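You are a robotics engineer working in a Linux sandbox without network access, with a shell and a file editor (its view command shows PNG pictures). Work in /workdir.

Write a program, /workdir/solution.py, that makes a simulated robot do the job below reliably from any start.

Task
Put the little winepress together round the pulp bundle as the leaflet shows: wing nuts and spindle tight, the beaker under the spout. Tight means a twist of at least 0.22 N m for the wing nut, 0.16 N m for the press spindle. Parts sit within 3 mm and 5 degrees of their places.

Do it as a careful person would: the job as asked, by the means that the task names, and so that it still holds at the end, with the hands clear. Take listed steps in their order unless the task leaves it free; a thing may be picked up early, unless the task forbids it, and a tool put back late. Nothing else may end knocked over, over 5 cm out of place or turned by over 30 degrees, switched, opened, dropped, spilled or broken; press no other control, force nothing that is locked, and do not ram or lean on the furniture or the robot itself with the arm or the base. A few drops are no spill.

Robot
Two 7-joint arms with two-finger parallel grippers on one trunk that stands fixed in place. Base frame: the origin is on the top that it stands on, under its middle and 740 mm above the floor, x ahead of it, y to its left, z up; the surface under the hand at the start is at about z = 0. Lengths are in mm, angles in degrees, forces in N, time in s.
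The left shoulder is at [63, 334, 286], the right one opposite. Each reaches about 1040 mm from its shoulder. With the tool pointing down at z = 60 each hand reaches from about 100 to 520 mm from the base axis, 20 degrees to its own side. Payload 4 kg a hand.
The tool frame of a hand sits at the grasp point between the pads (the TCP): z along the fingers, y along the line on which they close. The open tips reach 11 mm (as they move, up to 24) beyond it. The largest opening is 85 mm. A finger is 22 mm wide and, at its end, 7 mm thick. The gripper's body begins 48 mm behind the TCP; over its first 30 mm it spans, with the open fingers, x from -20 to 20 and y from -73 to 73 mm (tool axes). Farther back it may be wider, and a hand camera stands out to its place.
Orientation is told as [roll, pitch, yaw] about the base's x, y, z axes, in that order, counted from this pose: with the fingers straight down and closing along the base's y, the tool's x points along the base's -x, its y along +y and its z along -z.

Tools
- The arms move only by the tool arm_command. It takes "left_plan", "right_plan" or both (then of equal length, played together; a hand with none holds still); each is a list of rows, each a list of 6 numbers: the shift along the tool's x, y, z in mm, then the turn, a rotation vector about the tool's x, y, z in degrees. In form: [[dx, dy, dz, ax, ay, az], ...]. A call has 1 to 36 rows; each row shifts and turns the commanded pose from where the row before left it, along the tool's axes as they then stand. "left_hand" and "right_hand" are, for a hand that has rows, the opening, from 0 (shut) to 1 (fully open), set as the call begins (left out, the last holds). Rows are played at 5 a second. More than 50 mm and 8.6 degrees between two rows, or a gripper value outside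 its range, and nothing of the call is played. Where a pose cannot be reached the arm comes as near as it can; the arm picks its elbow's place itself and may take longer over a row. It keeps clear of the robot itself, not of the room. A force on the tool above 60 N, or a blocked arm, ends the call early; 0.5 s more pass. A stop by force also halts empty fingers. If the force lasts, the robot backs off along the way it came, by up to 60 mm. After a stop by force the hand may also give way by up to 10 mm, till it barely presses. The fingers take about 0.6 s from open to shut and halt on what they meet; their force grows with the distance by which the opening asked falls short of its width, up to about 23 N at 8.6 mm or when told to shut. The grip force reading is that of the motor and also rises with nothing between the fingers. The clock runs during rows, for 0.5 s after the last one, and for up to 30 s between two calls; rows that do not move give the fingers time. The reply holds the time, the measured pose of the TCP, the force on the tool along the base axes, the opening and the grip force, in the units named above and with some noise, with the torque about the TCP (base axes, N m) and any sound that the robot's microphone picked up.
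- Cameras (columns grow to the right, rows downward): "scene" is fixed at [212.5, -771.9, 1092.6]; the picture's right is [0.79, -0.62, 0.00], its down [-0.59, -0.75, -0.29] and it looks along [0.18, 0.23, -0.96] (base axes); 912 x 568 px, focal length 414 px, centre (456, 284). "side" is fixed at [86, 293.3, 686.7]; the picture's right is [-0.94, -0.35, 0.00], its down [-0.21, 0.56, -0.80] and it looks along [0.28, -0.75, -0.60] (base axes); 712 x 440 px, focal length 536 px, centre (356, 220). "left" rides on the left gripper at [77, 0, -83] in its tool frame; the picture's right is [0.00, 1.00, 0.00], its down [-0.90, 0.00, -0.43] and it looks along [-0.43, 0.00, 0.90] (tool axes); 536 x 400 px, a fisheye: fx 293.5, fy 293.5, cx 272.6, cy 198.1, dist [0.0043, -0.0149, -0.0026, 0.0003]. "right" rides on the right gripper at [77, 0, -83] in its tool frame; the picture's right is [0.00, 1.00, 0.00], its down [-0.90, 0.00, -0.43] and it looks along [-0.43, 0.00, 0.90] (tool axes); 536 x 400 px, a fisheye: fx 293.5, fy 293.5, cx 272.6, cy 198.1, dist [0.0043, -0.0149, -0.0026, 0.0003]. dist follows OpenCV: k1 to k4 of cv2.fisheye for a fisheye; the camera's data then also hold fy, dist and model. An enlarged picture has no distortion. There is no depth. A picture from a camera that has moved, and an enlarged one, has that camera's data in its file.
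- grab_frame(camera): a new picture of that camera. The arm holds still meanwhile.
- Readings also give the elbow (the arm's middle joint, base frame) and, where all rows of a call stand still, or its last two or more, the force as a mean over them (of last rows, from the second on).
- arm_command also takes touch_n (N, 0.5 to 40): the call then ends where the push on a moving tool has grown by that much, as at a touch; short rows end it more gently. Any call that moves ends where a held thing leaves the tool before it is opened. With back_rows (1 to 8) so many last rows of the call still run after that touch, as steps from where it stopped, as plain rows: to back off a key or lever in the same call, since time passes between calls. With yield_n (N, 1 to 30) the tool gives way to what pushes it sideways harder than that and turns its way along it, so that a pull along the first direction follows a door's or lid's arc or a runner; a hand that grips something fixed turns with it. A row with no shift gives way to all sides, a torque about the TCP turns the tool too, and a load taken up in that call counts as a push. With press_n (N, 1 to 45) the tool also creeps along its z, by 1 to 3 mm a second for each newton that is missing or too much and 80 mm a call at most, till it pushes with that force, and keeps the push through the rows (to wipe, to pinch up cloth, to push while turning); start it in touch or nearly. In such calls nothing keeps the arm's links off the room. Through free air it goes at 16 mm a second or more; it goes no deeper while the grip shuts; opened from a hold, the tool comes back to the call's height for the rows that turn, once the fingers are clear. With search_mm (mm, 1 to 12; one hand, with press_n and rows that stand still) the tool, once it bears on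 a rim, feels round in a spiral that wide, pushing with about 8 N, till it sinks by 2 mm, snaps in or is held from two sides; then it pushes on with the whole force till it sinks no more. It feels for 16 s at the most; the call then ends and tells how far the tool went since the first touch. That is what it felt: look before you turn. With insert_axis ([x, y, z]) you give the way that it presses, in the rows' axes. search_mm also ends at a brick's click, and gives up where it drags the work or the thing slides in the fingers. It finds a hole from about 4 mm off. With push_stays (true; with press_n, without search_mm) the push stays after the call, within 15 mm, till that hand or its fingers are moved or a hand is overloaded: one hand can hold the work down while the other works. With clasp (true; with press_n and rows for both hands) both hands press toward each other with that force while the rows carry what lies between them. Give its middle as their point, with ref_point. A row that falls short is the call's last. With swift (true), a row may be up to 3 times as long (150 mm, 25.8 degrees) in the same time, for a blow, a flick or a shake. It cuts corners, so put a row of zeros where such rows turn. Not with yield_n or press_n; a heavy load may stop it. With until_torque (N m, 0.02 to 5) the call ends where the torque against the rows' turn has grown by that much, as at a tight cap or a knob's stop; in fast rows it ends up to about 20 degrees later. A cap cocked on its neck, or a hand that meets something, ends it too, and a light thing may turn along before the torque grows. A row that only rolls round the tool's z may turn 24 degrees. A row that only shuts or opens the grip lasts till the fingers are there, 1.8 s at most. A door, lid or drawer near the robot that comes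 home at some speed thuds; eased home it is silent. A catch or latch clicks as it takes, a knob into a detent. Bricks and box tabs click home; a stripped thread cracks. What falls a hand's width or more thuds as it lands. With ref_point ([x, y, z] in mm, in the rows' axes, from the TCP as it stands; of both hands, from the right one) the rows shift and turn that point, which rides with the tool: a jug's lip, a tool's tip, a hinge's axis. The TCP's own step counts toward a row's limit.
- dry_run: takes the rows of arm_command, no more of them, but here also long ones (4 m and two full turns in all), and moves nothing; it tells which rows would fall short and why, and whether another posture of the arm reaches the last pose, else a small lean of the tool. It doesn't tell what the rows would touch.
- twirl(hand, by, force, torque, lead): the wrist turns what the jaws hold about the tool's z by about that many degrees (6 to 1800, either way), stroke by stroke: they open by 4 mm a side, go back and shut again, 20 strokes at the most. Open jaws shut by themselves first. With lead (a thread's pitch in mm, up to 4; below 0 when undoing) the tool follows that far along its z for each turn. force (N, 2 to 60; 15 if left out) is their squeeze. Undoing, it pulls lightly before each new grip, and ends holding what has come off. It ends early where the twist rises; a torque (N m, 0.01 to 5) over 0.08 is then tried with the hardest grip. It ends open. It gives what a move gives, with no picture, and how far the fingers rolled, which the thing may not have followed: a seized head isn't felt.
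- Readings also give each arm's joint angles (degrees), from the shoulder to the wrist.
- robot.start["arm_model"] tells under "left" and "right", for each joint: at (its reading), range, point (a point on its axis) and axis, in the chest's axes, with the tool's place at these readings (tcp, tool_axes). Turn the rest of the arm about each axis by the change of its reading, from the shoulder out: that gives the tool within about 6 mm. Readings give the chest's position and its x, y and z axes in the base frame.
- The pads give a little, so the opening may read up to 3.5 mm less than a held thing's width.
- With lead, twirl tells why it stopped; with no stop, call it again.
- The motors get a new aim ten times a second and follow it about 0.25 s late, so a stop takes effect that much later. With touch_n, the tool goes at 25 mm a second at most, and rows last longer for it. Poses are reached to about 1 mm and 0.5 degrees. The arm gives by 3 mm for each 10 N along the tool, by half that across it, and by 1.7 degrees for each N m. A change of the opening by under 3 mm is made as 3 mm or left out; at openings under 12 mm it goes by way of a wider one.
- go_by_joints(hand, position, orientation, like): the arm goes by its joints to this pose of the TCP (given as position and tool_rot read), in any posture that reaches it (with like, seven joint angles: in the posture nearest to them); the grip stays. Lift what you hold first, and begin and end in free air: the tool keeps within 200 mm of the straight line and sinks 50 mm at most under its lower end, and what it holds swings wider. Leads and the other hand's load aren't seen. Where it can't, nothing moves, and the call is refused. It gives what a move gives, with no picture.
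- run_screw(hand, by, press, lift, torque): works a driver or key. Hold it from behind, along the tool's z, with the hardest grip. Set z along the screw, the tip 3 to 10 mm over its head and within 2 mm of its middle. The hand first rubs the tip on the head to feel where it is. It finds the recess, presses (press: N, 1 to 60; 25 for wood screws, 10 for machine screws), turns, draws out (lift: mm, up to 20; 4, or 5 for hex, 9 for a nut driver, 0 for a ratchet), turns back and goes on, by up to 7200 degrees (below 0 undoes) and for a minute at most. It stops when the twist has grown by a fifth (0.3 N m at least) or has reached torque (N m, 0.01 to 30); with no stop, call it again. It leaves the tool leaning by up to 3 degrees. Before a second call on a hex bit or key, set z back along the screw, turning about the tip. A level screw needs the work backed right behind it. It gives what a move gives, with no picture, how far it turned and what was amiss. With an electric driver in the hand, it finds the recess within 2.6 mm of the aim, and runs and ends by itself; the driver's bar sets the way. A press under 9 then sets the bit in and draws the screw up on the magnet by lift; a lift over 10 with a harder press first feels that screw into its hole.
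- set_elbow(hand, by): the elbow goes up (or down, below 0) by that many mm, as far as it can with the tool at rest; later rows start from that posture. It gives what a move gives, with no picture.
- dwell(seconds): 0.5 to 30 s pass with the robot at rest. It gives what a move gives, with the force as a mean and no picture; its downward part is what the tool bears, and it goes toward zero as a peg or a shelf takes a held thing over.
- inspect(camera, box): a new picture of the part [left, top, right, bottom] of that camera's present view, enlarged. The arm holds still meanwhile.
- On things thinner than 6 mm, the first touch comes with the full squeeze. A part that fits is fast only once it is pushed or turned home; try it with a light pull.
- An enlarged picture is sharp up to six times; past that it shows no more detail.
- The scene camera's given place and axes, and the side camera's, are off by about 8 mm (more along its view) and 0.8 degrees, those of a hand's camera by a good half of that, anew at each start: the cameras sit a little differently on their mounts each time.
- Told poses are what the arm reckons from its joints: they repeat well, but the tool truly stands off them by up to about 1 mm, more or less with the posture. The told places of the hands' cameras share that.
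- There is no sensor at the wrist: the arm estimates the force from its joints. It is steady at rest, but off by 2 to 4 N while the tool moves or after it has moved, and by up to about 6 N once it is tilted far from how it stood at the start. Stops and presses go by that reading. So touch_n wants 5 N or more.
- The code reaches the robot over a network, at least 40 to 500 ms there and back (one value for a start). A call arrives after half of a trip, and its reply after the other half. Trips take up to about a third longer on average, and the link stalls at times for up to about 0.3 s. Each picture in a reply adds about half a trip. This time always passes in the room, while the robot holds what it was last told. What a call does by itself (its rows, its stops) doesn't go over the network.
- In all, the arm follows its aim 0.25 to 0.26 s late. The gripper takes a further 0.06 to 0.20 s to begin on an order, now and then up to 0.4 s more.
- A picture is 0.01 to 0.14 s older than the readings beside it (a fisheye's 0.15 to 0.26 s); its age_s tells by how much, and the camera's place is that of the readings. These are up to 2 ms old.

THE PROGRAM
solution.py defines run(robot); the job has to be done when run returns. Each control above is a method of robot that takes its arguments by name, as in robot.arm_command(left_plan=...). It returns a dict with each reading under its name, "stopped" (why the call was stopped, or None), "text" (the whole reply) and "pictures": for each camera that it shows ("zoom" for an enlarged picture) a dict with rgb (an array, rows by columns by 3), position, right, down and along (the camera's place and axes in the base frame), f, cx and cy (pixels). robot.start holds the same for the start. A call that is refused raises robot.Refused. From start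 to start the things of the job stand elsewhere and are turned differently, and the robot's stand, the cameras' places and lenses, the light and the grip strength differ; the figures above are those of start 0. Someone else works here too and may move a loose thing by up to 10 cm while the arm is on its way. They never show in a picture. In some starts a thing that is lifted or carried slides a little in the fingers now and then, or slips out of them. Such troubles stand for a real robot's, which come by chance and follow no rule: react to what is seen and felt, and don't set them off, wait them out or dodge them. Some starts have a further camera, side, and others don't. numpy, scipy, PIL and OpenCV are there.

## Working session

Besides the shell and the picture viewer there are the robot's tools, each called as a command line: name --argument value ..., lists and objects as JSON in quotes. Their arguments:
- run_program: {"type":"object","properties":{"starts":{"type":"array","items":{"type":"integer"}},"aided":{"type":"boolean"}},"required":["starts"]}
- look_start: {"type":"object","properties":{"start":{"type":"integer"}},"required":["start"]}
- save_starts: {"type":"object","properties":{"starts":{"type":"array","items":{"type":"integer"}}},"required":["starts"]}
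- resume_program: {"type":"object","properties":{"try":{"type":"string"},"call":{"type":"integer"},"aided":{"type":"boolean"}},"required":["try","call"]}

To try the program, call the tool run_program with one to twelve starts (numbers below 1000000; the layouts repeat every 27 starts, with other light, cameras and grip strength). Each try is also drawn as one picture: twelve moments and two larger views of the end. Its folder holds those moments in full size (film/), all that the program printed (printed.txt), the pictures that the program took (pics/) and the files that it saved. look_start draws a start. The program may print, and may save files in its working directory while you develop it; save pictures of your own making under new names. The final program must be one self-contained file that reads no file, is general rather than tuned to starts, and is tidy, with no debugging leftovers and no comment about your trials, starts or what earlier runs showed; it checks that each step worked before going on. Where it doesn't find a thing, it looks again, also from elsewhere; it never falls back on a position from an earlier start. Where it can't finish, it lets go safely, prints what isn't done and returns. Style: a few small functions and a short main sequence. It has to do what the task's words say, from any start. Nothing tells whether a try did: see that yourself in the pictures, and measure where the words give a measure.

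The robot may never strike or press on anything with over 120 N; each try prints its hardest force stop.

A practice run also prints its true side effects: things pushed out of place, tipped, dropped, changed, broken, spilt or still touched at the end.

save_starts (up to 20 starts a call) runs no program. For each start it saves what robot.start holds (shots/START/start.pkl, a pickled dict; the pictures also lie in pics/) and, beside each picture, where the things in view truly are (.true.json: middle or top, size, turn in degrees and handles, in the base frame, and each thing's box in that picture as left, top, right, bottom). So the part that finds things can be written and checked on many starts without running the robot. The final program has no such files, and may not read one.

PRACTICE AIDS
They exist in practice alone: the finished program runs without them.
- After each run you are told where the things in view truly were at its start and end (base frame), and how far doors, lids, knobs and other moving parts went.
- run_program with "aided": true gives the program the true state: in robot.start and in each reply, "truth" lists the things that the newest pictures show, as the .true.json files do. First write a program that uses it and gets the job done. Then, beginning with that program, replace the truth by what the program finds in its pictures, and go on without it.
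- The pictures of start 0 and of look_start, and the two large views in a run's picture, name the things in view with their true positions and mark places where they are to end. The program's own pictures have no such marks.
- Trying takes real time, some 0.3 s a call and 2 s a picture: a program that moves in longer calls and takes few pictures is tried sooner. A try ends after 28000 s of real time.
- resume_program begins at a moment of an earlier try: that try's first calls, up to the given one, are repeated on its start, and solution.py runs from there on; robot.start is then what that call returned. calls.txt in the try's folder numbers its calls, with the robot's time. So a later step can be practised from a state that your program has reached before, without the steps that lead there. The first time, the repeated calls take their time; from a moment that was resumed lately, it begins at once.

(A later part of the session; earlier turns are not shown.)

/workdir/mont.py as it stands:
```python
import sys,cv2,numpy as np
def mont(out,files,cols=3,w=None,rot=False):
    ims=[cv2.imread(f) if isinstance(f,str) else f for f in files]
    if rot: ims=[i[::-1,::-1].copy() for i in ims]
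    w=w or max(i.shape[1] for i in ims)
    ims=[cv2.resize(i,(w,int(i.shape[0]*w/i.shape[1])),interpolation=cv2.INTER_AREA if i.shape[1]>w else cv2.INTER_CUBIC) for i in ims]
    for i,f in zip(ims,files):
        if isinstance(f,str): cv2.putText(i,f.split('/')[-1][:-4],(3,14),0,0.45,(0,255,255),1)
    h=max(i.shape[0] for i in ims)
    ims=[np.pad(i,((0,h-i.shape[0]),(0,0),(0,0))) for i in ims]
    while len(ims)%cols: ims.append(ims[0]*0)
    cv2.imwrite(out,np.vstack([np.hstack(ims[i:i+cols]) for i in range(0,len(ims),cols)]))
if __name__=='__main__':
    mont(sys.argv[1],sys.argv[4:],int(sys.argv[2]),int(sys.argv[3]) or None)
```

```bash
cd /workdir; d=$(ls -dt runs/* | head -1); cut -c1-210 $d/log.txt | sed 's/  */ /g; s/, /,/g' | grep -v "^go" ; python3 mont.py my/a.png 5 390 $d/pics/*zoom.png
```

```text
dwell t 5.5 [ 299.7 -599.8 300. ] [0.0,0.0,30.1] F [1.6,-0.3,-1.5] T [0.16,0.16,0.14] w 85.1 0.1 J [-17,9,37,100,-6,73,-95] 
dwell t 6.6 [ 299.7 -599.8 300. ] [0.0,0.1,30.1] F [1.5,-0.3,-1.5] T [0.15,0.14,0.11] w 85.1 0.1 J [-17,9,37,100,-6,73,-95] 
dwell t 7.8 [ 299.7 -599.8 300. ] [0.0,0.0,30.1] F [1.4,-0.3,-1.7] T [0.15,0.13,0.13] w 85.1 0.1 J [-17,9,37,100,-6,73,-95] 
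 fine t 9.7 [ 299.6 -599.8 299.7] [0.0,0.0,30.1] F [1.0,-0.7,-0.4] T [0.19,0.07,0.04] w 85.1 0.1 J [-17,9,37,100,-6,73,-95] 
 fine t 10.6 [ 300. -600.1 300.9] [-0.1,0.0,29.6] F [0.5,0.9,-1.1] T [-0.09,-0.02,0.01] w 85.1 0.2 J [-17,9,37,100,-6,73,-95] 
 fine t 11.4 [ 299.8 -599.7 299.8] [0.0,0.0,30.1] F [-0.7,1.2,0.1] T [-0.13,-0.22,-0.06] w 85.1 0.0 J [-17,9,37,100,-6,73,-95] 
dwell t 12.6 [ 299.9 -599.8 299.9] [0.0,0.0,30.1] F [-0.5,0.7,0.1] T [-0.06,-0.2,-0.08] w 85.1 0.1 J [-17,9,37,100,-6,73,-94] 
 fine t 17.7 [ 165.4 -691.5 71.1] [0.2,0.0,30.1] F [0.9,-0.2,0.3] T [0.09,0.11,0.1] w 45.2 0.0 J [-51,33,32,119,-29,36,-48] 
 fine t 18.6 [ 165.3 -691.4 71. ] [-0.2,-0.1,30.1] F [1.7,0.6,0.7] T [-0.03,0.25,0.12] w 45.2 0.1 J [-52,33,31,119,-29,35,-47] 
grip t 20.4 [ 165.1 -691.5 71.3] [-0.3,-0.1,30.1] F [-0.6,0.4,1.3] T [0.09,0.01,0.09] w 20.5 22.7 J [-52,33,31,119,-29,35,-47] 
 fine t 29.4 [ 436.8 -508.9 159.7] [-0.1,0.2,90.0] F [-1.5,-0.8,-0.7] T [-0.02,-0.25,-0.1] w 0.0 18.4 J [-12,25,19,106,-10,51,-55] 
 fine t 30.3 [ 437.1 -508.9 159.8] [0.0,-0.3,90.0] F [1.9,-1.6,-1.7] T [0.13,0.21,-0.08] w 0.0 18.2 J [-12,25,18,105,-10,52,-54] 
touch t 33.1 [ 435.6 -508.7 135.4] [-0.1,-0.3,90.0] F [0.4,1.3,1.3] T [-0.24,0.05,0.02] w 0.0 18.5 J [-13,27,18,108,-11,47,-53] 
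dwell t 34.2 [ 435.8 -508.7 135.6] [-0.1,-0.3,90.0] F [0.1,1.3,1.4] T [-0.23,0.01,0.01] w 0.0 18.5 J [-13,27,18,108,-11,47,-53] 
grip t 35.6 [ 435.8 -508.7 135.6] [-0.1,-0.3,90.0] F [0.2,1.1,1.8] T [-0.22,0.02,0.01] w 45.2 0.0 J [-13,27,18,108,-11,47,-53] 
 fine t 42.3 [ 290.8 -224.9 130.4] [0.3,-0.1,81.9] F [-1.4,-0.8,-1.5] T [0.18,-0.2,0.19] w 30.0 0.0 J [19,11,-6,135,1,34,-124] 
 fine t 43.2 [ 290.2 -225.4 129. ] [-0.2,0.1,82.4] F [0.9,0.0,0.4] T [0.08,0.12,0.09] w 30.0 0.0 J [20,11,-5,135,2,34,-124] 
 fine t 45.1 [ 291. -224.4 103. ] [0.2,-0.2,82.0] F [-0.1,-1.1,0.4] T [0.1,-0.05,-0.08] w 30.0 0.1 J [20,15,-5,137,2,27,-125] 
 fine t 46.0 [ 289.4 -224.9 102.5] [-0.2,0.1,82.0] F [-0.1,-0.3,0.2] T [0.02,-0.1,-0.04] w 30.0 0.1 J [21,15,-5,138,3,27,-126] 
grip t 47.3 [ 289.5 -224.9 102.6] [-0.2,0.1,82.0] F [-0.4,0.0,0.8] T [0.01,-0.15,-0.04] w 9.2 22.7 J [21,15,-5,138,3,27,-126] 
 fine t 55.5 [ 496.4 -505.6 189.6] [0.1,0.1,93.0] F [-0.2,0.1,2.8] T [-0.09,-0.06,-0.13] w 8.9 22.7 J [-11,28,17,92,-9,60,-57] 
 fine t 56.4 [ 495.9 -506.2 191.1] [0.0,0.1,92.5] F [1.1,1.4,0.2] T [-0.28,0.06,0.04] w 8.9 23.0 J [-11,28,17,92,-9,61,-57] 
touch t 59.8 [ 496. -505.6 155.7] [0.1,0.3,92.5] F [0.0,-1.5,1.6] T [0.11,0.04,0.15] w 8.9 22.4 J [-11,31,17,95,-10,55,-56] stopped in row 12 (right hand): the force on the tool changed by as much
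dwell t 61.0 [ 495.2 -505.6 155.9] [0.0,0.4,92.5] F [0.8,-1.2,1.3] T [-0.13,0.02,0.12] w 8.9 22.8 J [-11,31,17,96,-10,55,-56] 
grip t 62.3 [ 495.6 -505.1 155.6] [-0.3,0.0,92.5] F [-1.7,-0.8,-0.9] T [0.14,-0.32,-0.12] w 22.1 0.1 J [-11,31,16,96,-10,55,-56] 
 fine t 70.9 [ 246.4 -848.8 99.7] [-0.2,0.2,29.9] F [-0.6,1.1,1.2] T [-0.07,-0.06,0.02] w 60.1 0.1 J [-52,47,33,82,-27,59,-59] 
 fine t 71.8 [ 246.4 -850. 100. ] [0.0,-0.3,30.3] F [0.8,0.0,0.1] T [0.04,0.16,-0.05] w 60.1 0.1 J [-53,47,33,81,-28,60,-59] 
 fine t 73.9 [ 247.3 -848.7 48.2] [0.3,0.0,29.9] F [-0.6,-1.5,1.0] T [0.16,-0.09,0.01] w 60.1 0.1 J [-53,51,31,83,-30,54,-58] 
 fine t 75.0 [ 245.9 -849.6 48.1] [-0.4,0.2,29.9] F [0.2,0.6,-0.1] T [-0.1,0.03,0.0] w 60.1 0.1 J [-53,51,31,84,-30,53,-57] 
grip t 76.5 [ 245.5 -849.6 47.9] [-0.4,0.2,29.9] F [0.0,0.9,-0.1] T [-0.14,0.01,0.02] w 0.0 18.6 J [-53,51,31,84,-30,53,-57] 
 fine t 86.7 [ 437.3 -509.2 219.8] [0.1,-0.1,90.0] F [-0.1,-0.7,1.4] T [0.04,-0.02,0.06] w 0.0 18.8 J [-11,20,20,100,-8,62,-57] 
 fine t 87.5 [ 436.3 -508.3 220.5] [0.1,-0.1,90.0] F [0.2,-1.5,0.7] T [0.12,-0.03,0.01] w 0.0 18.9 J [-11,20,20,100,-8,62,-57] 
touch t 91.8 [ 436. -507.6 150.3] [0.1,-0.2,90.0] F [1.5,-0.5,0.0] T [-0.13,0.13,-0.14] w 0.0 18.8 J [-12,26,18,106,-10,50,-54] 
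dwell t 93.0 [ 436. -507.6 150.5] [0.1,-0.1,90.0] F [1.5,-0.4,-0.2] T [-0.15,0.14,-0.12] w 0.0 18.3 J [-12,26,18,106,-10,50,-54] 
grip t 94.3 [ 436. -507.6 150.5] [0.1,-0.1,90.0] F [1.6,-0.5,-0.1] T [-0.13,0.15,-0.13] w 55.1 0.0 J [-12,26,18,106,-10,50,-54] 
 fine t 103.5 [ 556.5 -822.8 26.2] [-0.1,0.2,10.6] F [-0.9,0.7,-0.4] T [0.01,-0.08,0.15] w 55.1 0.1 J [-36,72,33,36,-32,77,-114] 
 fine t 104.5 [ 555.7 -823.7 24.7] [0.2,-0.2,10.6] F [0.0,1.1,1.7] T [-0.13,0.04,0.03] w 55.1 0.0 J [-37,72,33,36,-32,77,-114] 
grip t 105.6 [ 555.7 -823.4 24.8] [0.2,-0.2,10.6] F [0.2,1.7,1.6] T [0.0,0.17,0.06] w 34.0 22.8 J [-37,72,33,36,-32,77,-114] 
 fine t 114.4 [ 436.2 -508.7 236.6] [0.1,0.1,92.8] F [0.4,-0.4,-3.7] T [0.03,0.15,-0.02] w 34.0 23.0 J [-12,19,18,98,-6,64,-55] 
 fine t 115.3 [ 437.2 -507.8 236.5] [0.1,0.1,93.3] F [-0.1,-0.1,-3.6] T [-0.01,0.05,-0.01] w 34.0 22.6 J [-12,19,18,98,-6,64,-55] 
touch t 118.4 [ 436.4 -508.5 212.7] [-0.2,0.0,93.0] F [-2.3,-0.5,-1.7] T [-0.34,-0.19,-0.18] w 34.0 22.8 J [-12,20,18,101,-7,60,-54] stopped in row 11 (right hand): the force on the tool changed by
dwell t 119.6 [ 436.4 -508.5 212.7] [-0.2,0.0,93.0] F [-3.2,-0.6,-2.3] T [-0.22,-0.19,-0.08] w 34.0 23.0 J [-12,20,18,101,-7,60,-54] 
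grip t 120.9 [ 436.8 -507.3 213.1] [-0.2,0.0,93.0] F [-1.8,0.2,-0.3] T [-0.21,-0.17,-0.03] w 54.8 0.0 J [-12,20,18,101,-7,60,-54] 
```

View /workdir/my/a.png

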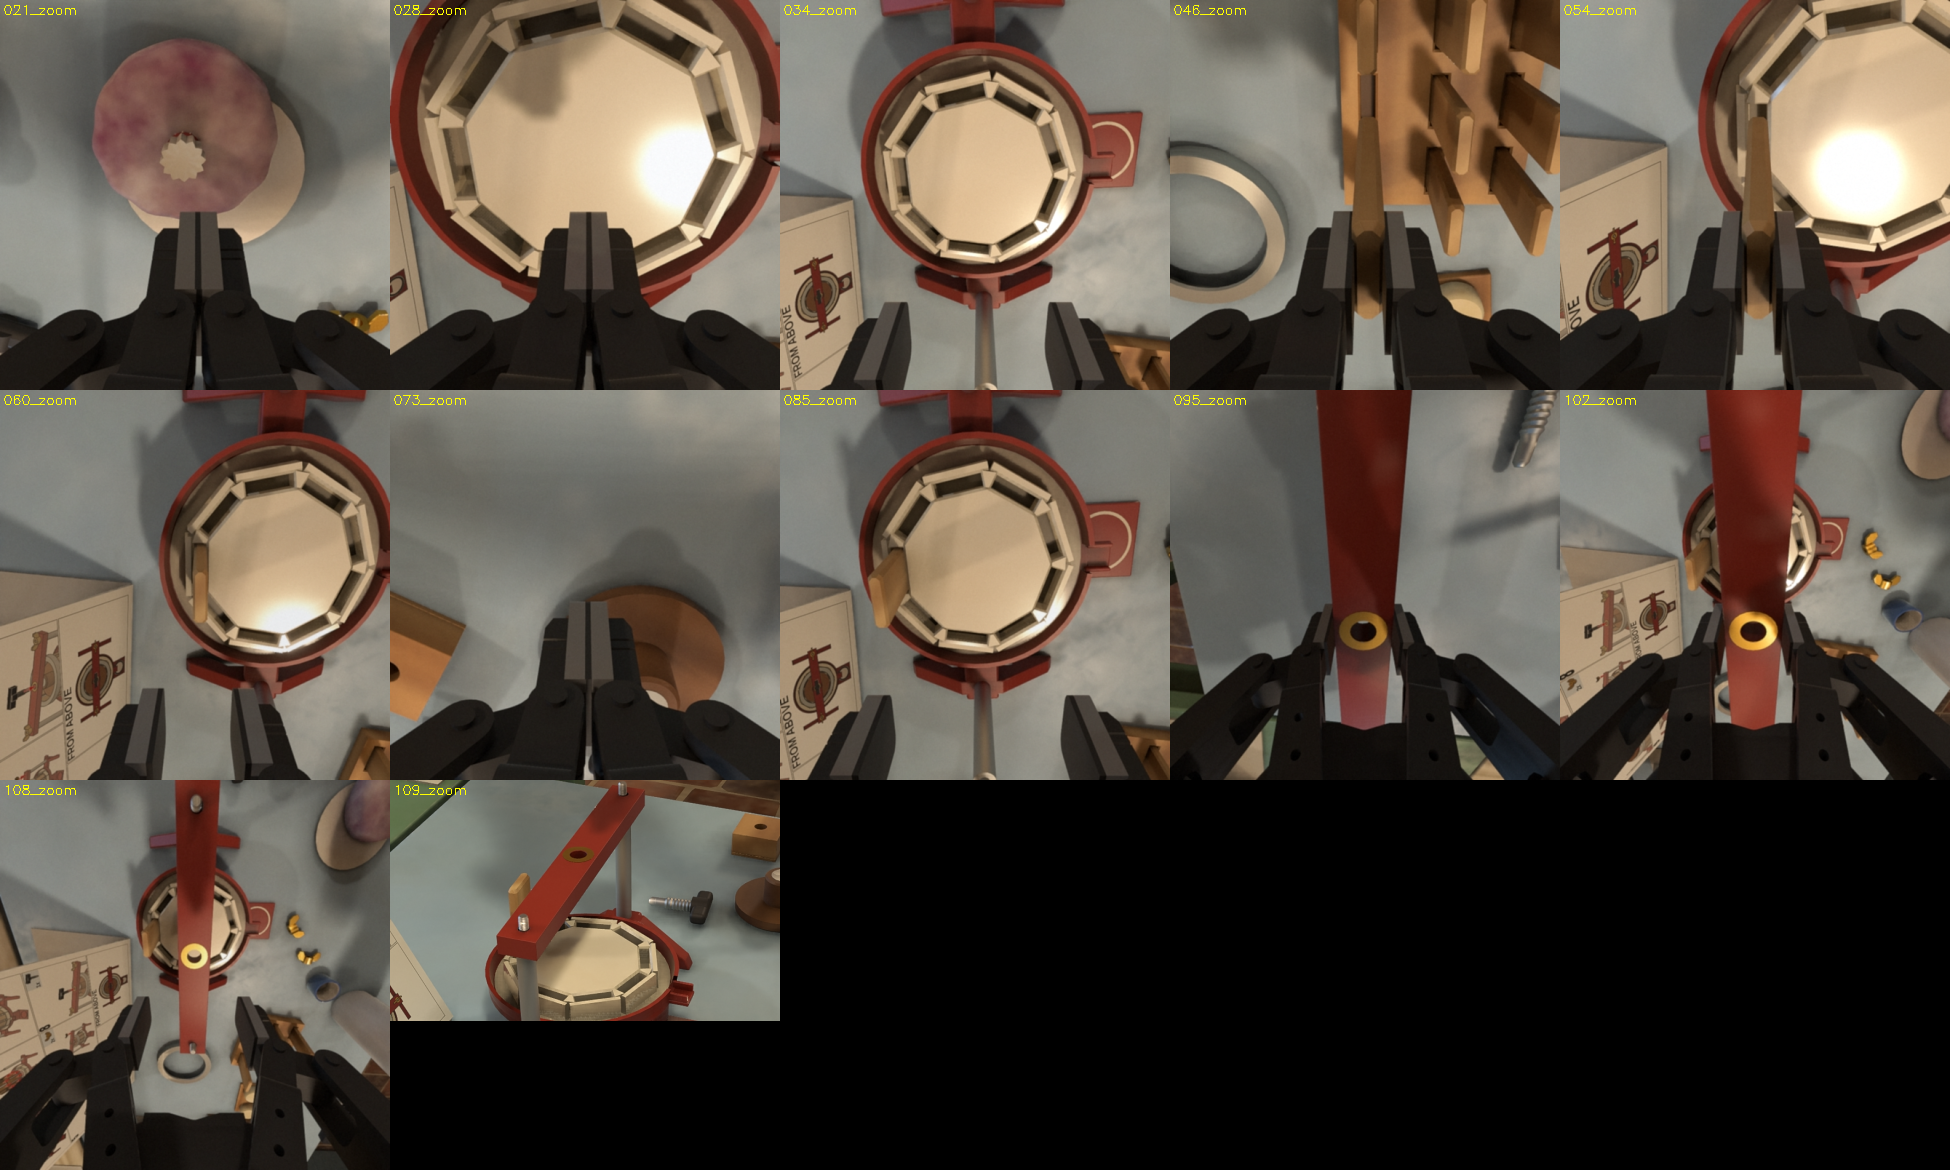

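```bash
cd /workdir && ls -la && cat lib1.py && cat ld.py mont.py
```

```text
total 104
drwxr-xr-x  8 agent agent  4096 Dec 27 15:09 .
drwxr-xr-x 22 root  root   4096 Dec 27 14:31 ..
-rw-r--r--  1 agent agent 19869 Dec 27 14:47 all_truth.txt
-rw-r--r--  1 agent agent  1294 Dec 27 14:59 g1.py
-rw-r--r--  1 agent agent  2108 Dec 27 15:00 g2.py
-rw-r--r--  1 agent agent  1580 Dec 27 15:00 g3.py
-rw-r--r--  1 agent agent  4118 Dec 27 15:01 g4.py
-rw-r--r--  1 agent agent  3786 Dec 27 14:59 geo.py
-rw-r--r--  1 agent agent   207 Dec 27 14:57 ld.py
-rw-r--r--  1 agent agent  2480 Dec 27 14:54 lib0.py
-rw-r--r--  1 agent agent  2688 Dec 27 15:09 lib1.py
-rw-r--r--  1 agent agent   830 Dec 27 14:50 mont.py
drwxr-xr-x  2 agent agent  4096 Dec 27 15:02 my
drwxr-xr-x  2 agent agent  4096 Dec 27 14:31 pics
drwxr-xr-x 12 agent agent  4096 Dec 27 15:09 runs
drwxr-xr-x 29 agent agent  4096 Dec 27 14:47 shots
-rw-r--r--  1 agent agent  4241 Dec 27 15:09 solution.py
drwxr-xr-x  2 agent agent  4096 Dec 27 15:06 src
drwxr-xr-x  3 agent agent  4096 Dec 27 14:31 start0
import numpy as np, pickle, cv2
from scipy.spatial.transform import Rotation as Rot
np.set_printoptions(precision=2,suppress=True,linewidth=200)
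R0 = np.diag([-1.,1,-1])
def rot(ax,a): return Rot.from_euler(ax,a,degrees=True).as_matrix()
def rotm(rpy): return rot('xyz',rpy) @ R0
def tip(w): return 24.3-57*(1-np.cos(np.arcsin(-0.099+w/114)))
LOG=open('log.txt','w')
def log(*a): print(*a,file=LOG,flush=True)
class H:
    def __init__(s,robot,h='right'):
        s.r=robot;s.h=h;s.last=robot.start
        if h+'_position' not in s.last: s.last=robot.dwell(seconds=0.5)
    @property
    def p(s): return np.array(s.last[s.h+'_position'])
    @property
    def R(s): return rotm(s.last[s.h+'_tool_rot'])
    def rep(s,tag):
        l=s.last;h=s.h
        extra=[x for x in l['text'].split('\n') if not any(x.startswith(k) for k in ('time','left_','right_','chest','right joints','left joints'))]
        log(tag,'t',l['time'],s.p,l[h+'_tool_rot'],'F',l[h+'_force'],'T',l[h+'_torque'],'w',l[h+'_grip_width'],l[h+'_grip_force'],'J',[round(j) for j in l[h+'_joint angles']],l['stopped'] or '',*extra)
    def rows(s,rows,tag='',w=None,**k):
        if w is not None: k[s.h+'_hand']=w/85
        rows=[[float(x) for x in r] for r in rows]
        for i in range(0,len(rows),36):
            s.last=s.r.arm_command(**{s.h+'_plan':rows[i:i+36]},**k)
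            if s.last['stopped']: break
        s.rep(tag)
    def go(s,p,R=None,mm=40,dg=7,tag='go',**k):
        R=s.R if R is None else R; d=np.array(p,float)-s.p; rv=Rot.from_matrix(s.R.T@R).as_rotvec()
        n=int(max(1,np.ceil(np.linalg.norm(d)/mm),np.ceil(np.degrees(np.linalg.norm(rv))/dg)))
        s.rows([[*((s.R@Rot.from_rotvec(rv*i/n).as_matrix()).T@d/n),*np.degrees(rv/n)] for i in range(n)],tag,**k)
    def fine(s,p,R,n=2,**k):
        s.go(p,R,**k)
        for i in range(n):
            if np.linalg.norm(s.p-p)>0.3: s.go(p,R,tag=' fine')
    def grip(s,w): s.rows([[0]*6],'grip',w)
    def up(s,z,**k): s.go([*s.p[:2],z],**k)
    def dwell(s,t=0.5): s.last=s.r.dwell(seconds=t); s.rep('dwell')
    def pic(s,box=(150,90,395,335)): return s.r.inspect(camera='right',box=list(box))
    def far(s,cam,P,rad):
        c=s.cams[cam]; d=np.array(P)-c['position']; z=d@c['along']; u=c['f']*(d@c['right'])/z+c['cx']; v=c['f']*(d@c['down'])/z+c['cy']; h=rad*c['f']/z
        s.r.inspect(camera=cam,box=[int(u-h*1.6),int(v-h),int(u+h*1.6),int(v+h)])
    cams={'side':dict(position=np.array([86,293.3,686.7]),right=[-0.9371,-0.3491,0],down=[-0.2078,0.5578,-0.8036],along=[0.2805,-0.753,-0.5952],f=536.3,cx=356,cy=220)}
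BY=-87.1
def B(x,y,z): return rot('z',BY)@[x,y,z]+[436.5,-508.5,0]
def D(yaw,pitch=0): return rotm([0,pitch,yaw])
import pickle,numpy as np,cv2
from mont import mont
def load(run):
    L=pickle.load(open(f'runs/{run}/log.pkl','rb')); return L
def bgr(e): return list(e[2]['pictures'].values())[0]['rgb'][:,:,::-1].copy()
import sys,cv2,numpy as np
def mont(out,files,cols=3,w=None,rot=False):
    ims=[cv2.imread(f) if isinstance(f,str) else f for f in files]
    if rot: ims=[i[::-1,::-1].copy() for i in ims]
    w=w or max(i.shape[1] for i in ims)
    ims=[cv2.resize(i,(w,int(i.shape[0]*w/i.shape[1])),interpolation=cv2.INTER_AREA if i.shape[1]>w else cv2.INTER_CUBIC) for i in ims]
    for i,f in zip(ims,files):
        if isinstance(f,str): cv2.putText(i,f.split('/')[-1][:-4],(3,14),0,0.45,(0,255,255),1)
    h=max(i.shape[0] for i in ims)
    ims=[np.pad(i,((0,h-i.shape[0]),(0,0),(0,0))) for i in ims]
    while len(ims)%cols: ims.append(ims[0]*0)
    cv2.imwrite(out,np.vstack([np.hstack(ims[i:i+cols]) for i in range(0,len(ims),cols)]))
if __name__=='__main__':
    mont(sys.argv[1],sys.argv[4:],int(sys.argv[2]),int(sys.argv[3]) or None)
```

```bash
cd /workdir && cat solution.py | tail -90; cat all_truth.txt | head -60; ls runs runs/007_start0 shots/0
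```

```text
import numpy as np, pickle, cv2
from scipy.spatial.transform import Rotation as Rot
np.set_printoptions(precision=2,suppress=True,linewidth=200)
R0 = np.diag([-1.,1,-1])
def rot(ax,a): return Rot.from_euler(ax,a,degrees=True).as_matrix()
def rotm(rpy): return rot('xyz',rpy) @ R0
def tip(w): return 24.3-57*(1-np.cos(np.arcsin(-0.099+w/114)))
LOG=open('log.txt','w')
def log(*a): print(*a,file=LOG,flush=True)
class H:
    def __init__(s,robot,h='right'):
        s.r=robot;s.h=h;s.last=robot.start
        if h+'_position' not in s.last: s.last=robot.dwell(seconds=0.5)
    @property
    def p(s): return np.array(s.last[s.h+'_position'])
    @property
    def R(s): return rotm(s.last[s.h+'_tool_rot'])
    def rep(s,tag):
        l=s.last;h=s.h
        extra=[x for x in l['text'].split('\n') if not any(x.startswith(k) for k in ('time','left_','right_','chest','right joints','left joints'))]
        log(tag,'t',l['time'],s.p,l[h+'_tool_rot'],'F',l[h+'_force'],'T',l[h+'_torque'],'w',l[h+'_grip_width'],l[h+'_grip_force'],'J',[round(j) for j in l[h+'_joint angles']],l['stopped'] or '',*extra)
    def rows(s,rows,tag='',w=None,**k):
        if w is not None: k[s.h+'_hand']=w/85
        rows=[[float(x) for x in r] for r in rows]
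        for i in range(0,len(rows),36):
            s.last=s.r.arm_command(**{s.h+'_plan':rows[i:i+36]},**k)
            if s.last['stopped']: break
        s.rep(tag)
    def go(s,p,R=None,mm=40,dg=7,tag='go',**k):
        R=s.R if R is None else R; d=np.array(p,float)-s.p; rv=Rot.from_matrix(s.R.T@R).as_rotvec()
        n=int(max(1,np.ceil(np.linalg.norm(d)/mm),np.ceil(np.degrees(np.linalg.norm(rv))/dg)))
        s.rows([[*((s.R@Rot.from_rotvec(rv*i/n).as_matrix()).T@d/n),*np.degrees(rv/n)] for i in range(n)],tag,**k)
    def fine(s,p,R,n=2,**k):
        s.go(p,R,**k)
        for i in range(n):
            if np.linalg.norm(s.p-p)>0.3: s.go(p,R,tag=' fine')
    def grip(s,w): s.rows([[0]*6],'grip',w)
    def up(s,z,**k): s.go([*s.p[:2],z],**k)
    def dwell(s,t=0.5): s.last=s.r.dwell(seconds=t); s.rep('dwell')
    def pic(s,box=(150,90,395,335)): return s.r.inspect(camera='right',box=list(box))
    def far(s,cam,P,rad):
        c=s.cams[cam]; d=np.array(P)-c['position']; z=d@c['along']; u=c['f']*(d@c['right'])/z+c['cx']; v=c['f']*(d@c['down'])/z+c['cy']; h=rad*c['f']/z
        s.r.inspect(camera=cam,box=[int(u-h*1.6),int(v-h),int(u+h*1.6),int(v+h)])
    cams={'side':dict(position=np.array([86,293.3,686.7]),right=[-0.9371,-0.3491,0],down=[-0.2078,0.5578,-0.8036],along=[0.2805,-0.753,-0.5952],f=536.3,cx=356,cy=220)}
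BY=-87.1
def B(x,y,z): return rot('z',BY)@[x,y,z]+[436.5,-508.5,0]
def D(yaw,pitch=0): return rotm([0,pitch,yaw])
def run(robot):
    l=H(robot,'left'); l.go([400,200,430],D(20))
    h=H(robot)
    h.go([300,-600,300],D(30))
    for i in range(3): h.dwell()
    h.fine([300,-600,300],D(30),3); h.dwell()
    # bundle
    h.go([165.3,-691,120],D(30),w=45); h.fine([165.3,-691,71],D(30)); h.grip(0); h.up(150); h.pic()
    h.up(290); h.go(B(0,0,290),D(90)); h.fine(B(0,0,160),D(90)); h.pic()
    h.go(B(0,0,135),mm=3,touch_n=6,tag='touch'); h.dwell(); h.grip(45); h.up(290); h.pic((150,40,395,285))
    # stave
    h.go([290,-225,290],D(82),w=30); h.fine([290,-225,130],D(82)); h.fine([290,-225,103],D(82)); h.grip(0); h.up(200); h.pic()
    h.up(320); R=D(BY+90+90); h.go(B(0,59.5,320),R); h.fine(B(0,59.5,190),R); h.pic()
    h.go(B(0,59.5,145),mm=4,touch_n=8,tag='touch'); h.dwell(); h.grip(22); h.up(290); h.pic((150,40,395,285))
    # follower
    h.go([246.6,-800,260],D(30),w=60); h.fine([246.6,-849.4,100],D(30)); h.fine([246.6,-849.4,48],D(30)); h.grip(0); h.up(120); h.pic()
    h.go([250,-780,300]); h.go(B(0,0,300),D(90)); h.fine(B(0,0,220),D(90))
    h.go(B(0,0,150),mm=4,touch_n=8,tag='touch'); h.dwell(); h.grip(55); h.up(290); h.pic((150,40,395,285))
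    # beam
    h.go([480,-750,280],D(10.6)); h.fine([556.2,-823.3,70],D(10.6)); h.fine([556.2,-823.3,25.5],D(10.6)); h.grip(0); h.up(90); h.pic((100,0,450,400))
    h.go([480,-750,290]); R=D(BY+180); h.go(B(0,0,290),R); h.fine(B(0,0,236),R); h.pic((100,0,450,400))
    h.go(B(0,0,190),mm=3,touch_n=10,tag='touch'); h.dwell(); h.grip(55); h.up(300); h.pic((100,0,450,400)); h.far('side',B(0,0,150),110)
--- 0 ['scene', 'right', 'left', 'side'] [535.9, -90.3, 285.9] [381.0, -497.5, 354.5] [0.0, 0.1, 285.7] [ 212.5 -771.9 1092.6]
  staves 9 [242, -218, 52] -98.0 [34.0, 9.0, 94.0]
   crossbeam [555.0, -824.0, 9.0] [282.0, 34.0, 18.0] -169.0 0 [0.0, 18.0] 
   juice beaker [159.0, -390.0, 19.0] [50.0, 48.0, 38.0] -33.0 0 [0.0, 38.0] 
   steel hoop [440.0, -134.0, 10.0] [143.0, 143.0, 19.0] -72.0 0 [0.0, 19.0] 
   tied pulp bundle [165.0, -692.0, 33.0] [101.0, 101.0, 55.0] 40.0 0 [6.0, 61.0] 
   winepress base [409.0, -510.0, 101.0] [278.0, 242.0, 202.0] -87.0 0 [0.0, 202.0] 
   wing nut [245.0, -508.0, 10.0] [46.0, 19.0, 23.0] -59.0 90 [0.0, 19.0] 
   wooden follower [246.0, -850.0, 22.0] [106.0, 106.0, 44.0] -82.0 0 [0.0, 45.0] 
--- 1 ['scene', 'right', 'left', 'side'] [456.2, -60.2, 390.7] [411.4, -473.9, 349.7] [-0.1, 0.1, 286.0] [ 171.9 -730.5 1527.3]
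  staves 9 [259, -229, 52] -107.0 [34.0, 9.0, 94.0]
   crossbeam [652.0, -713.0, 9.0] [282.0, 34.0, 18.0] 141.0 0 [0.0, 18.0] 
   juice beaker [133.0, -447.0, 19.0] [50.0, 48.0, 38.0] -38.0 0 [0.0, 38.0] 
   steel hoop [435.0, -245.0, 10.0] [143.0, 143.0, 19.0] -90.0 0 [0.0, 19.0] 
   tied pulp bundle [345.0, -763.0, 34.0] [101.0, 101.0, 55.0] -99.0 0 [6.0, 61.0] 
   winepress base [377.0, -517.0, 101.0] [278.0, 242.0, 202.0] -89.0 0 [0.0, 202.0] 
   wing nut [192.0, -591.0, 10.0] [46.0, 19.0, 23.0] -36.0 90 [0.0, 19.0] 
   wooden follower [80.0, -817.0, 22.0] [106.0, 106.0, 44.0] -103.0 0 [0.0, 45.0] 
--- 2 ['scene', 'right', 'left', 'side'] [369.9, -71.0, 357.9] [455.6, -512.5, 362.9] [-0.0, -0.1, 285.8] [  53.2 -265.9 1490.6]
  staves 9 [217, -231, 52] -123.0 [34.0, 9.0, 94.0]
   crossbeam [445.0, -825.0, 9.0] [282.0, 34.0, 18.0] -90.0 0 [0.0, 18.0] 
   juice beaker [177.0, -491.0, 19.0] [50.0, 48.0, 38.0] -62.0 0 [0.0, 38.0] 
   steel hoop [452.0, -207.0, 10.0] [143.0, 143.0, 19.0] -82.0 0 [0.0, 19.0] 
   tied pulp bundle [325.0, -754.0, 34.0] [101.0, 101.0, 55.0] -85.0 0 [6.0, 61.0] 
   winepress base [365.0, -503.0, 101.0] [278.0, 242.0, 202.0] -95.0 0 [0.0, 202.0] 
   wing nut [206.0, -711.0, 10.0] [46.0, 19.0, 23.0] 136.0 90 [0.0, 19.0] 
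   wooden follower [155.0, -909.0, 22.0] [106.0, 106.0, 44.0] -158.0 0 [0.0, 45.0] 
--- 3 ['scene', 'right', 'left', 'side'] [458.0, -48.6, 391.5] [360.6, -513.0, 376.2] [-0.0, 0.2, 285.8] [ -56.9 -419.4 1141.8]
  staves 9 [186, -39, 52] -73.0 [34.0, 9.0, 94.0]
   crossbeam [572.0, -519.0, 9.0] [282.0, 34.0, 18.0] 174.0 0 [0.0, 18.0] 
   juice beaker [245.0, -740.0, 19.0] [50.0, 48.0, 38.0] 44.0 0 [0.0, 38.0] 
   steel hoop [409.0, -12.0, 10.0] [143.0, 143.0, 19.0] -112.0 0 [0.0, 19.0] 
   tied pulp bundle [267.0, -543.0, 34.0] [101.0, 101.0, 55.0] -103.0 0 [6.0, 61.0] 
   winepress base [347.0, -323.0, 101.0] [278.0, 242.0, 202.0] 1.0 0 [0.0, 202.0] 
   wing nut [380.0, -533.0, 10.0] [46.0, 19.0, 23.0] -46.0 90 [0.0, 19.0] 
   wooden follower [82.0, -671.0, 22.0] [106.0, 106.0, 44.0] 145.0 0 [0.0, 45.0] 
--- 4 ['scene', 'right', 'left', 'side'] [455.3, -65.9, 390.6] [347.9, -521.7, 370.0] [-0.0, -0.0, 285.8] [ 533.6 -232.  1118.1]
  staves 9 [200, -191, 52] -94.0 [34.0, 9.0, 94.0]
   crossbeam [445.0, -775.0, 9.0] [282.0, 34.0, 18.0] -90.0 0 [0.0, 18.0] 
   juice beaker [174.0, -401.0, 19.0] [50.0, 48.0, 38.0] 111.0 0 [0.0, 38.0] 
   steel hoop [425.0, -165.0, 10.0] [143.0, 143.0, 19.0] 28.0 0 [0.0, 19.0] 
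   tied pulp bundle [87.0, -629.0, 28.0] [101.0, 101.0, 55.0] 20.0 0 [0.0, 55.0] 
   winepress base [354.0, -451.0, 101.0] [278.0, 242.0, 202.0] -89.0 0 [0.0, 202.0] 
   wing nut [352.0, -666.0, 10.0] [46.0, 19.0, 23.0] -49.0 90 [0.0, 19.0] 
   wooden follower [242.0, -896.0, 22.0] [106.0, 106.0, 44.0] 22.0 0 [0.0, 45.0] 
--- 5 ['scene', 'right', 'left', 'side'] [459.6, -14.9, 390.5] [417.4, -518.2, 349.3] [0.1, -0.0, 285.7] [  85.  -671.7 1188.7]
  staves 9 [267, -214, 52] -96.0 [34.0, 9.0, 94.0]
   crossbeam [573.0, -727.0, 9.0] [282.0, 34.0, 18.0] -12.0 0 [0.0, 18.0] 
   juice beaker [142.0, -460.0, 19.0] [50.0, 48.0, 38.0] 123.0 0 [0.0, 38.0] 
   steel hoop [451.0, -198.0, 10.0] [143.0, 143.0, 19.0] -168.0 0 [0.0, 19.0] 
   tied pulp bundle [105.0, -679.0, 28.0] [101.0, 101.0, 55.0] 152.0 0 [0.0, 55.0] 
   winepress base [365.0, -497.0, 101.0] [278.0, 242.0, 202.0] -92.0 0 [0.0, 202.0] 
   wing nut [571.0, -619.0, 10.0] [46.0, 19.0, 23.0] -138.0 90 [0.0, 19.0] 
   wooden follower [165.0, -929.0, 22.0] [106.0, 106.0, 44.0] 180.0 0 [0.0, 45.0] 
--- 6 ['scene', 'right', 'left', 'side'] [457.9, -41.7, 363.4] [410.7, -577.0, 310.2] [-0.1, 0.1, 285.8] [-123.7 -265.6 1427.3]
  staves 9 [218, -196, 52] -91.0 [34.0, 9.0, 94.0]
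   crossbeam [533.0, -661.0, 9.0] [282.0, 34.0, 18.0] -92.0 0 [0.0, 18.0] 
   juice beaker [68.0, -541.0, 19.0] [50.0, 48.0, 38.0] 5.0 0 [0.0, 38.0] 
   steel hoop [396.0, -171.0, 10.0] [143.0, 143.0, 19.0] 78.0 0 [0.0, 19.0] 
   tied pulp bundle [24.0, -693.0, 28.0] [101.0, 101.0, 55.0] -123.0 0 [0.0, 55.0] 
runs:
003_start0
004_start0
005_start0
006_start12
006_start14
006_start19
006_start26
006_start3
006_start8
007_start0

runs/007_start0:
calls.txt
film
film.png
log.txt
pics
printed.txt
solution.py

shots/0:
pics
start.pkl
```

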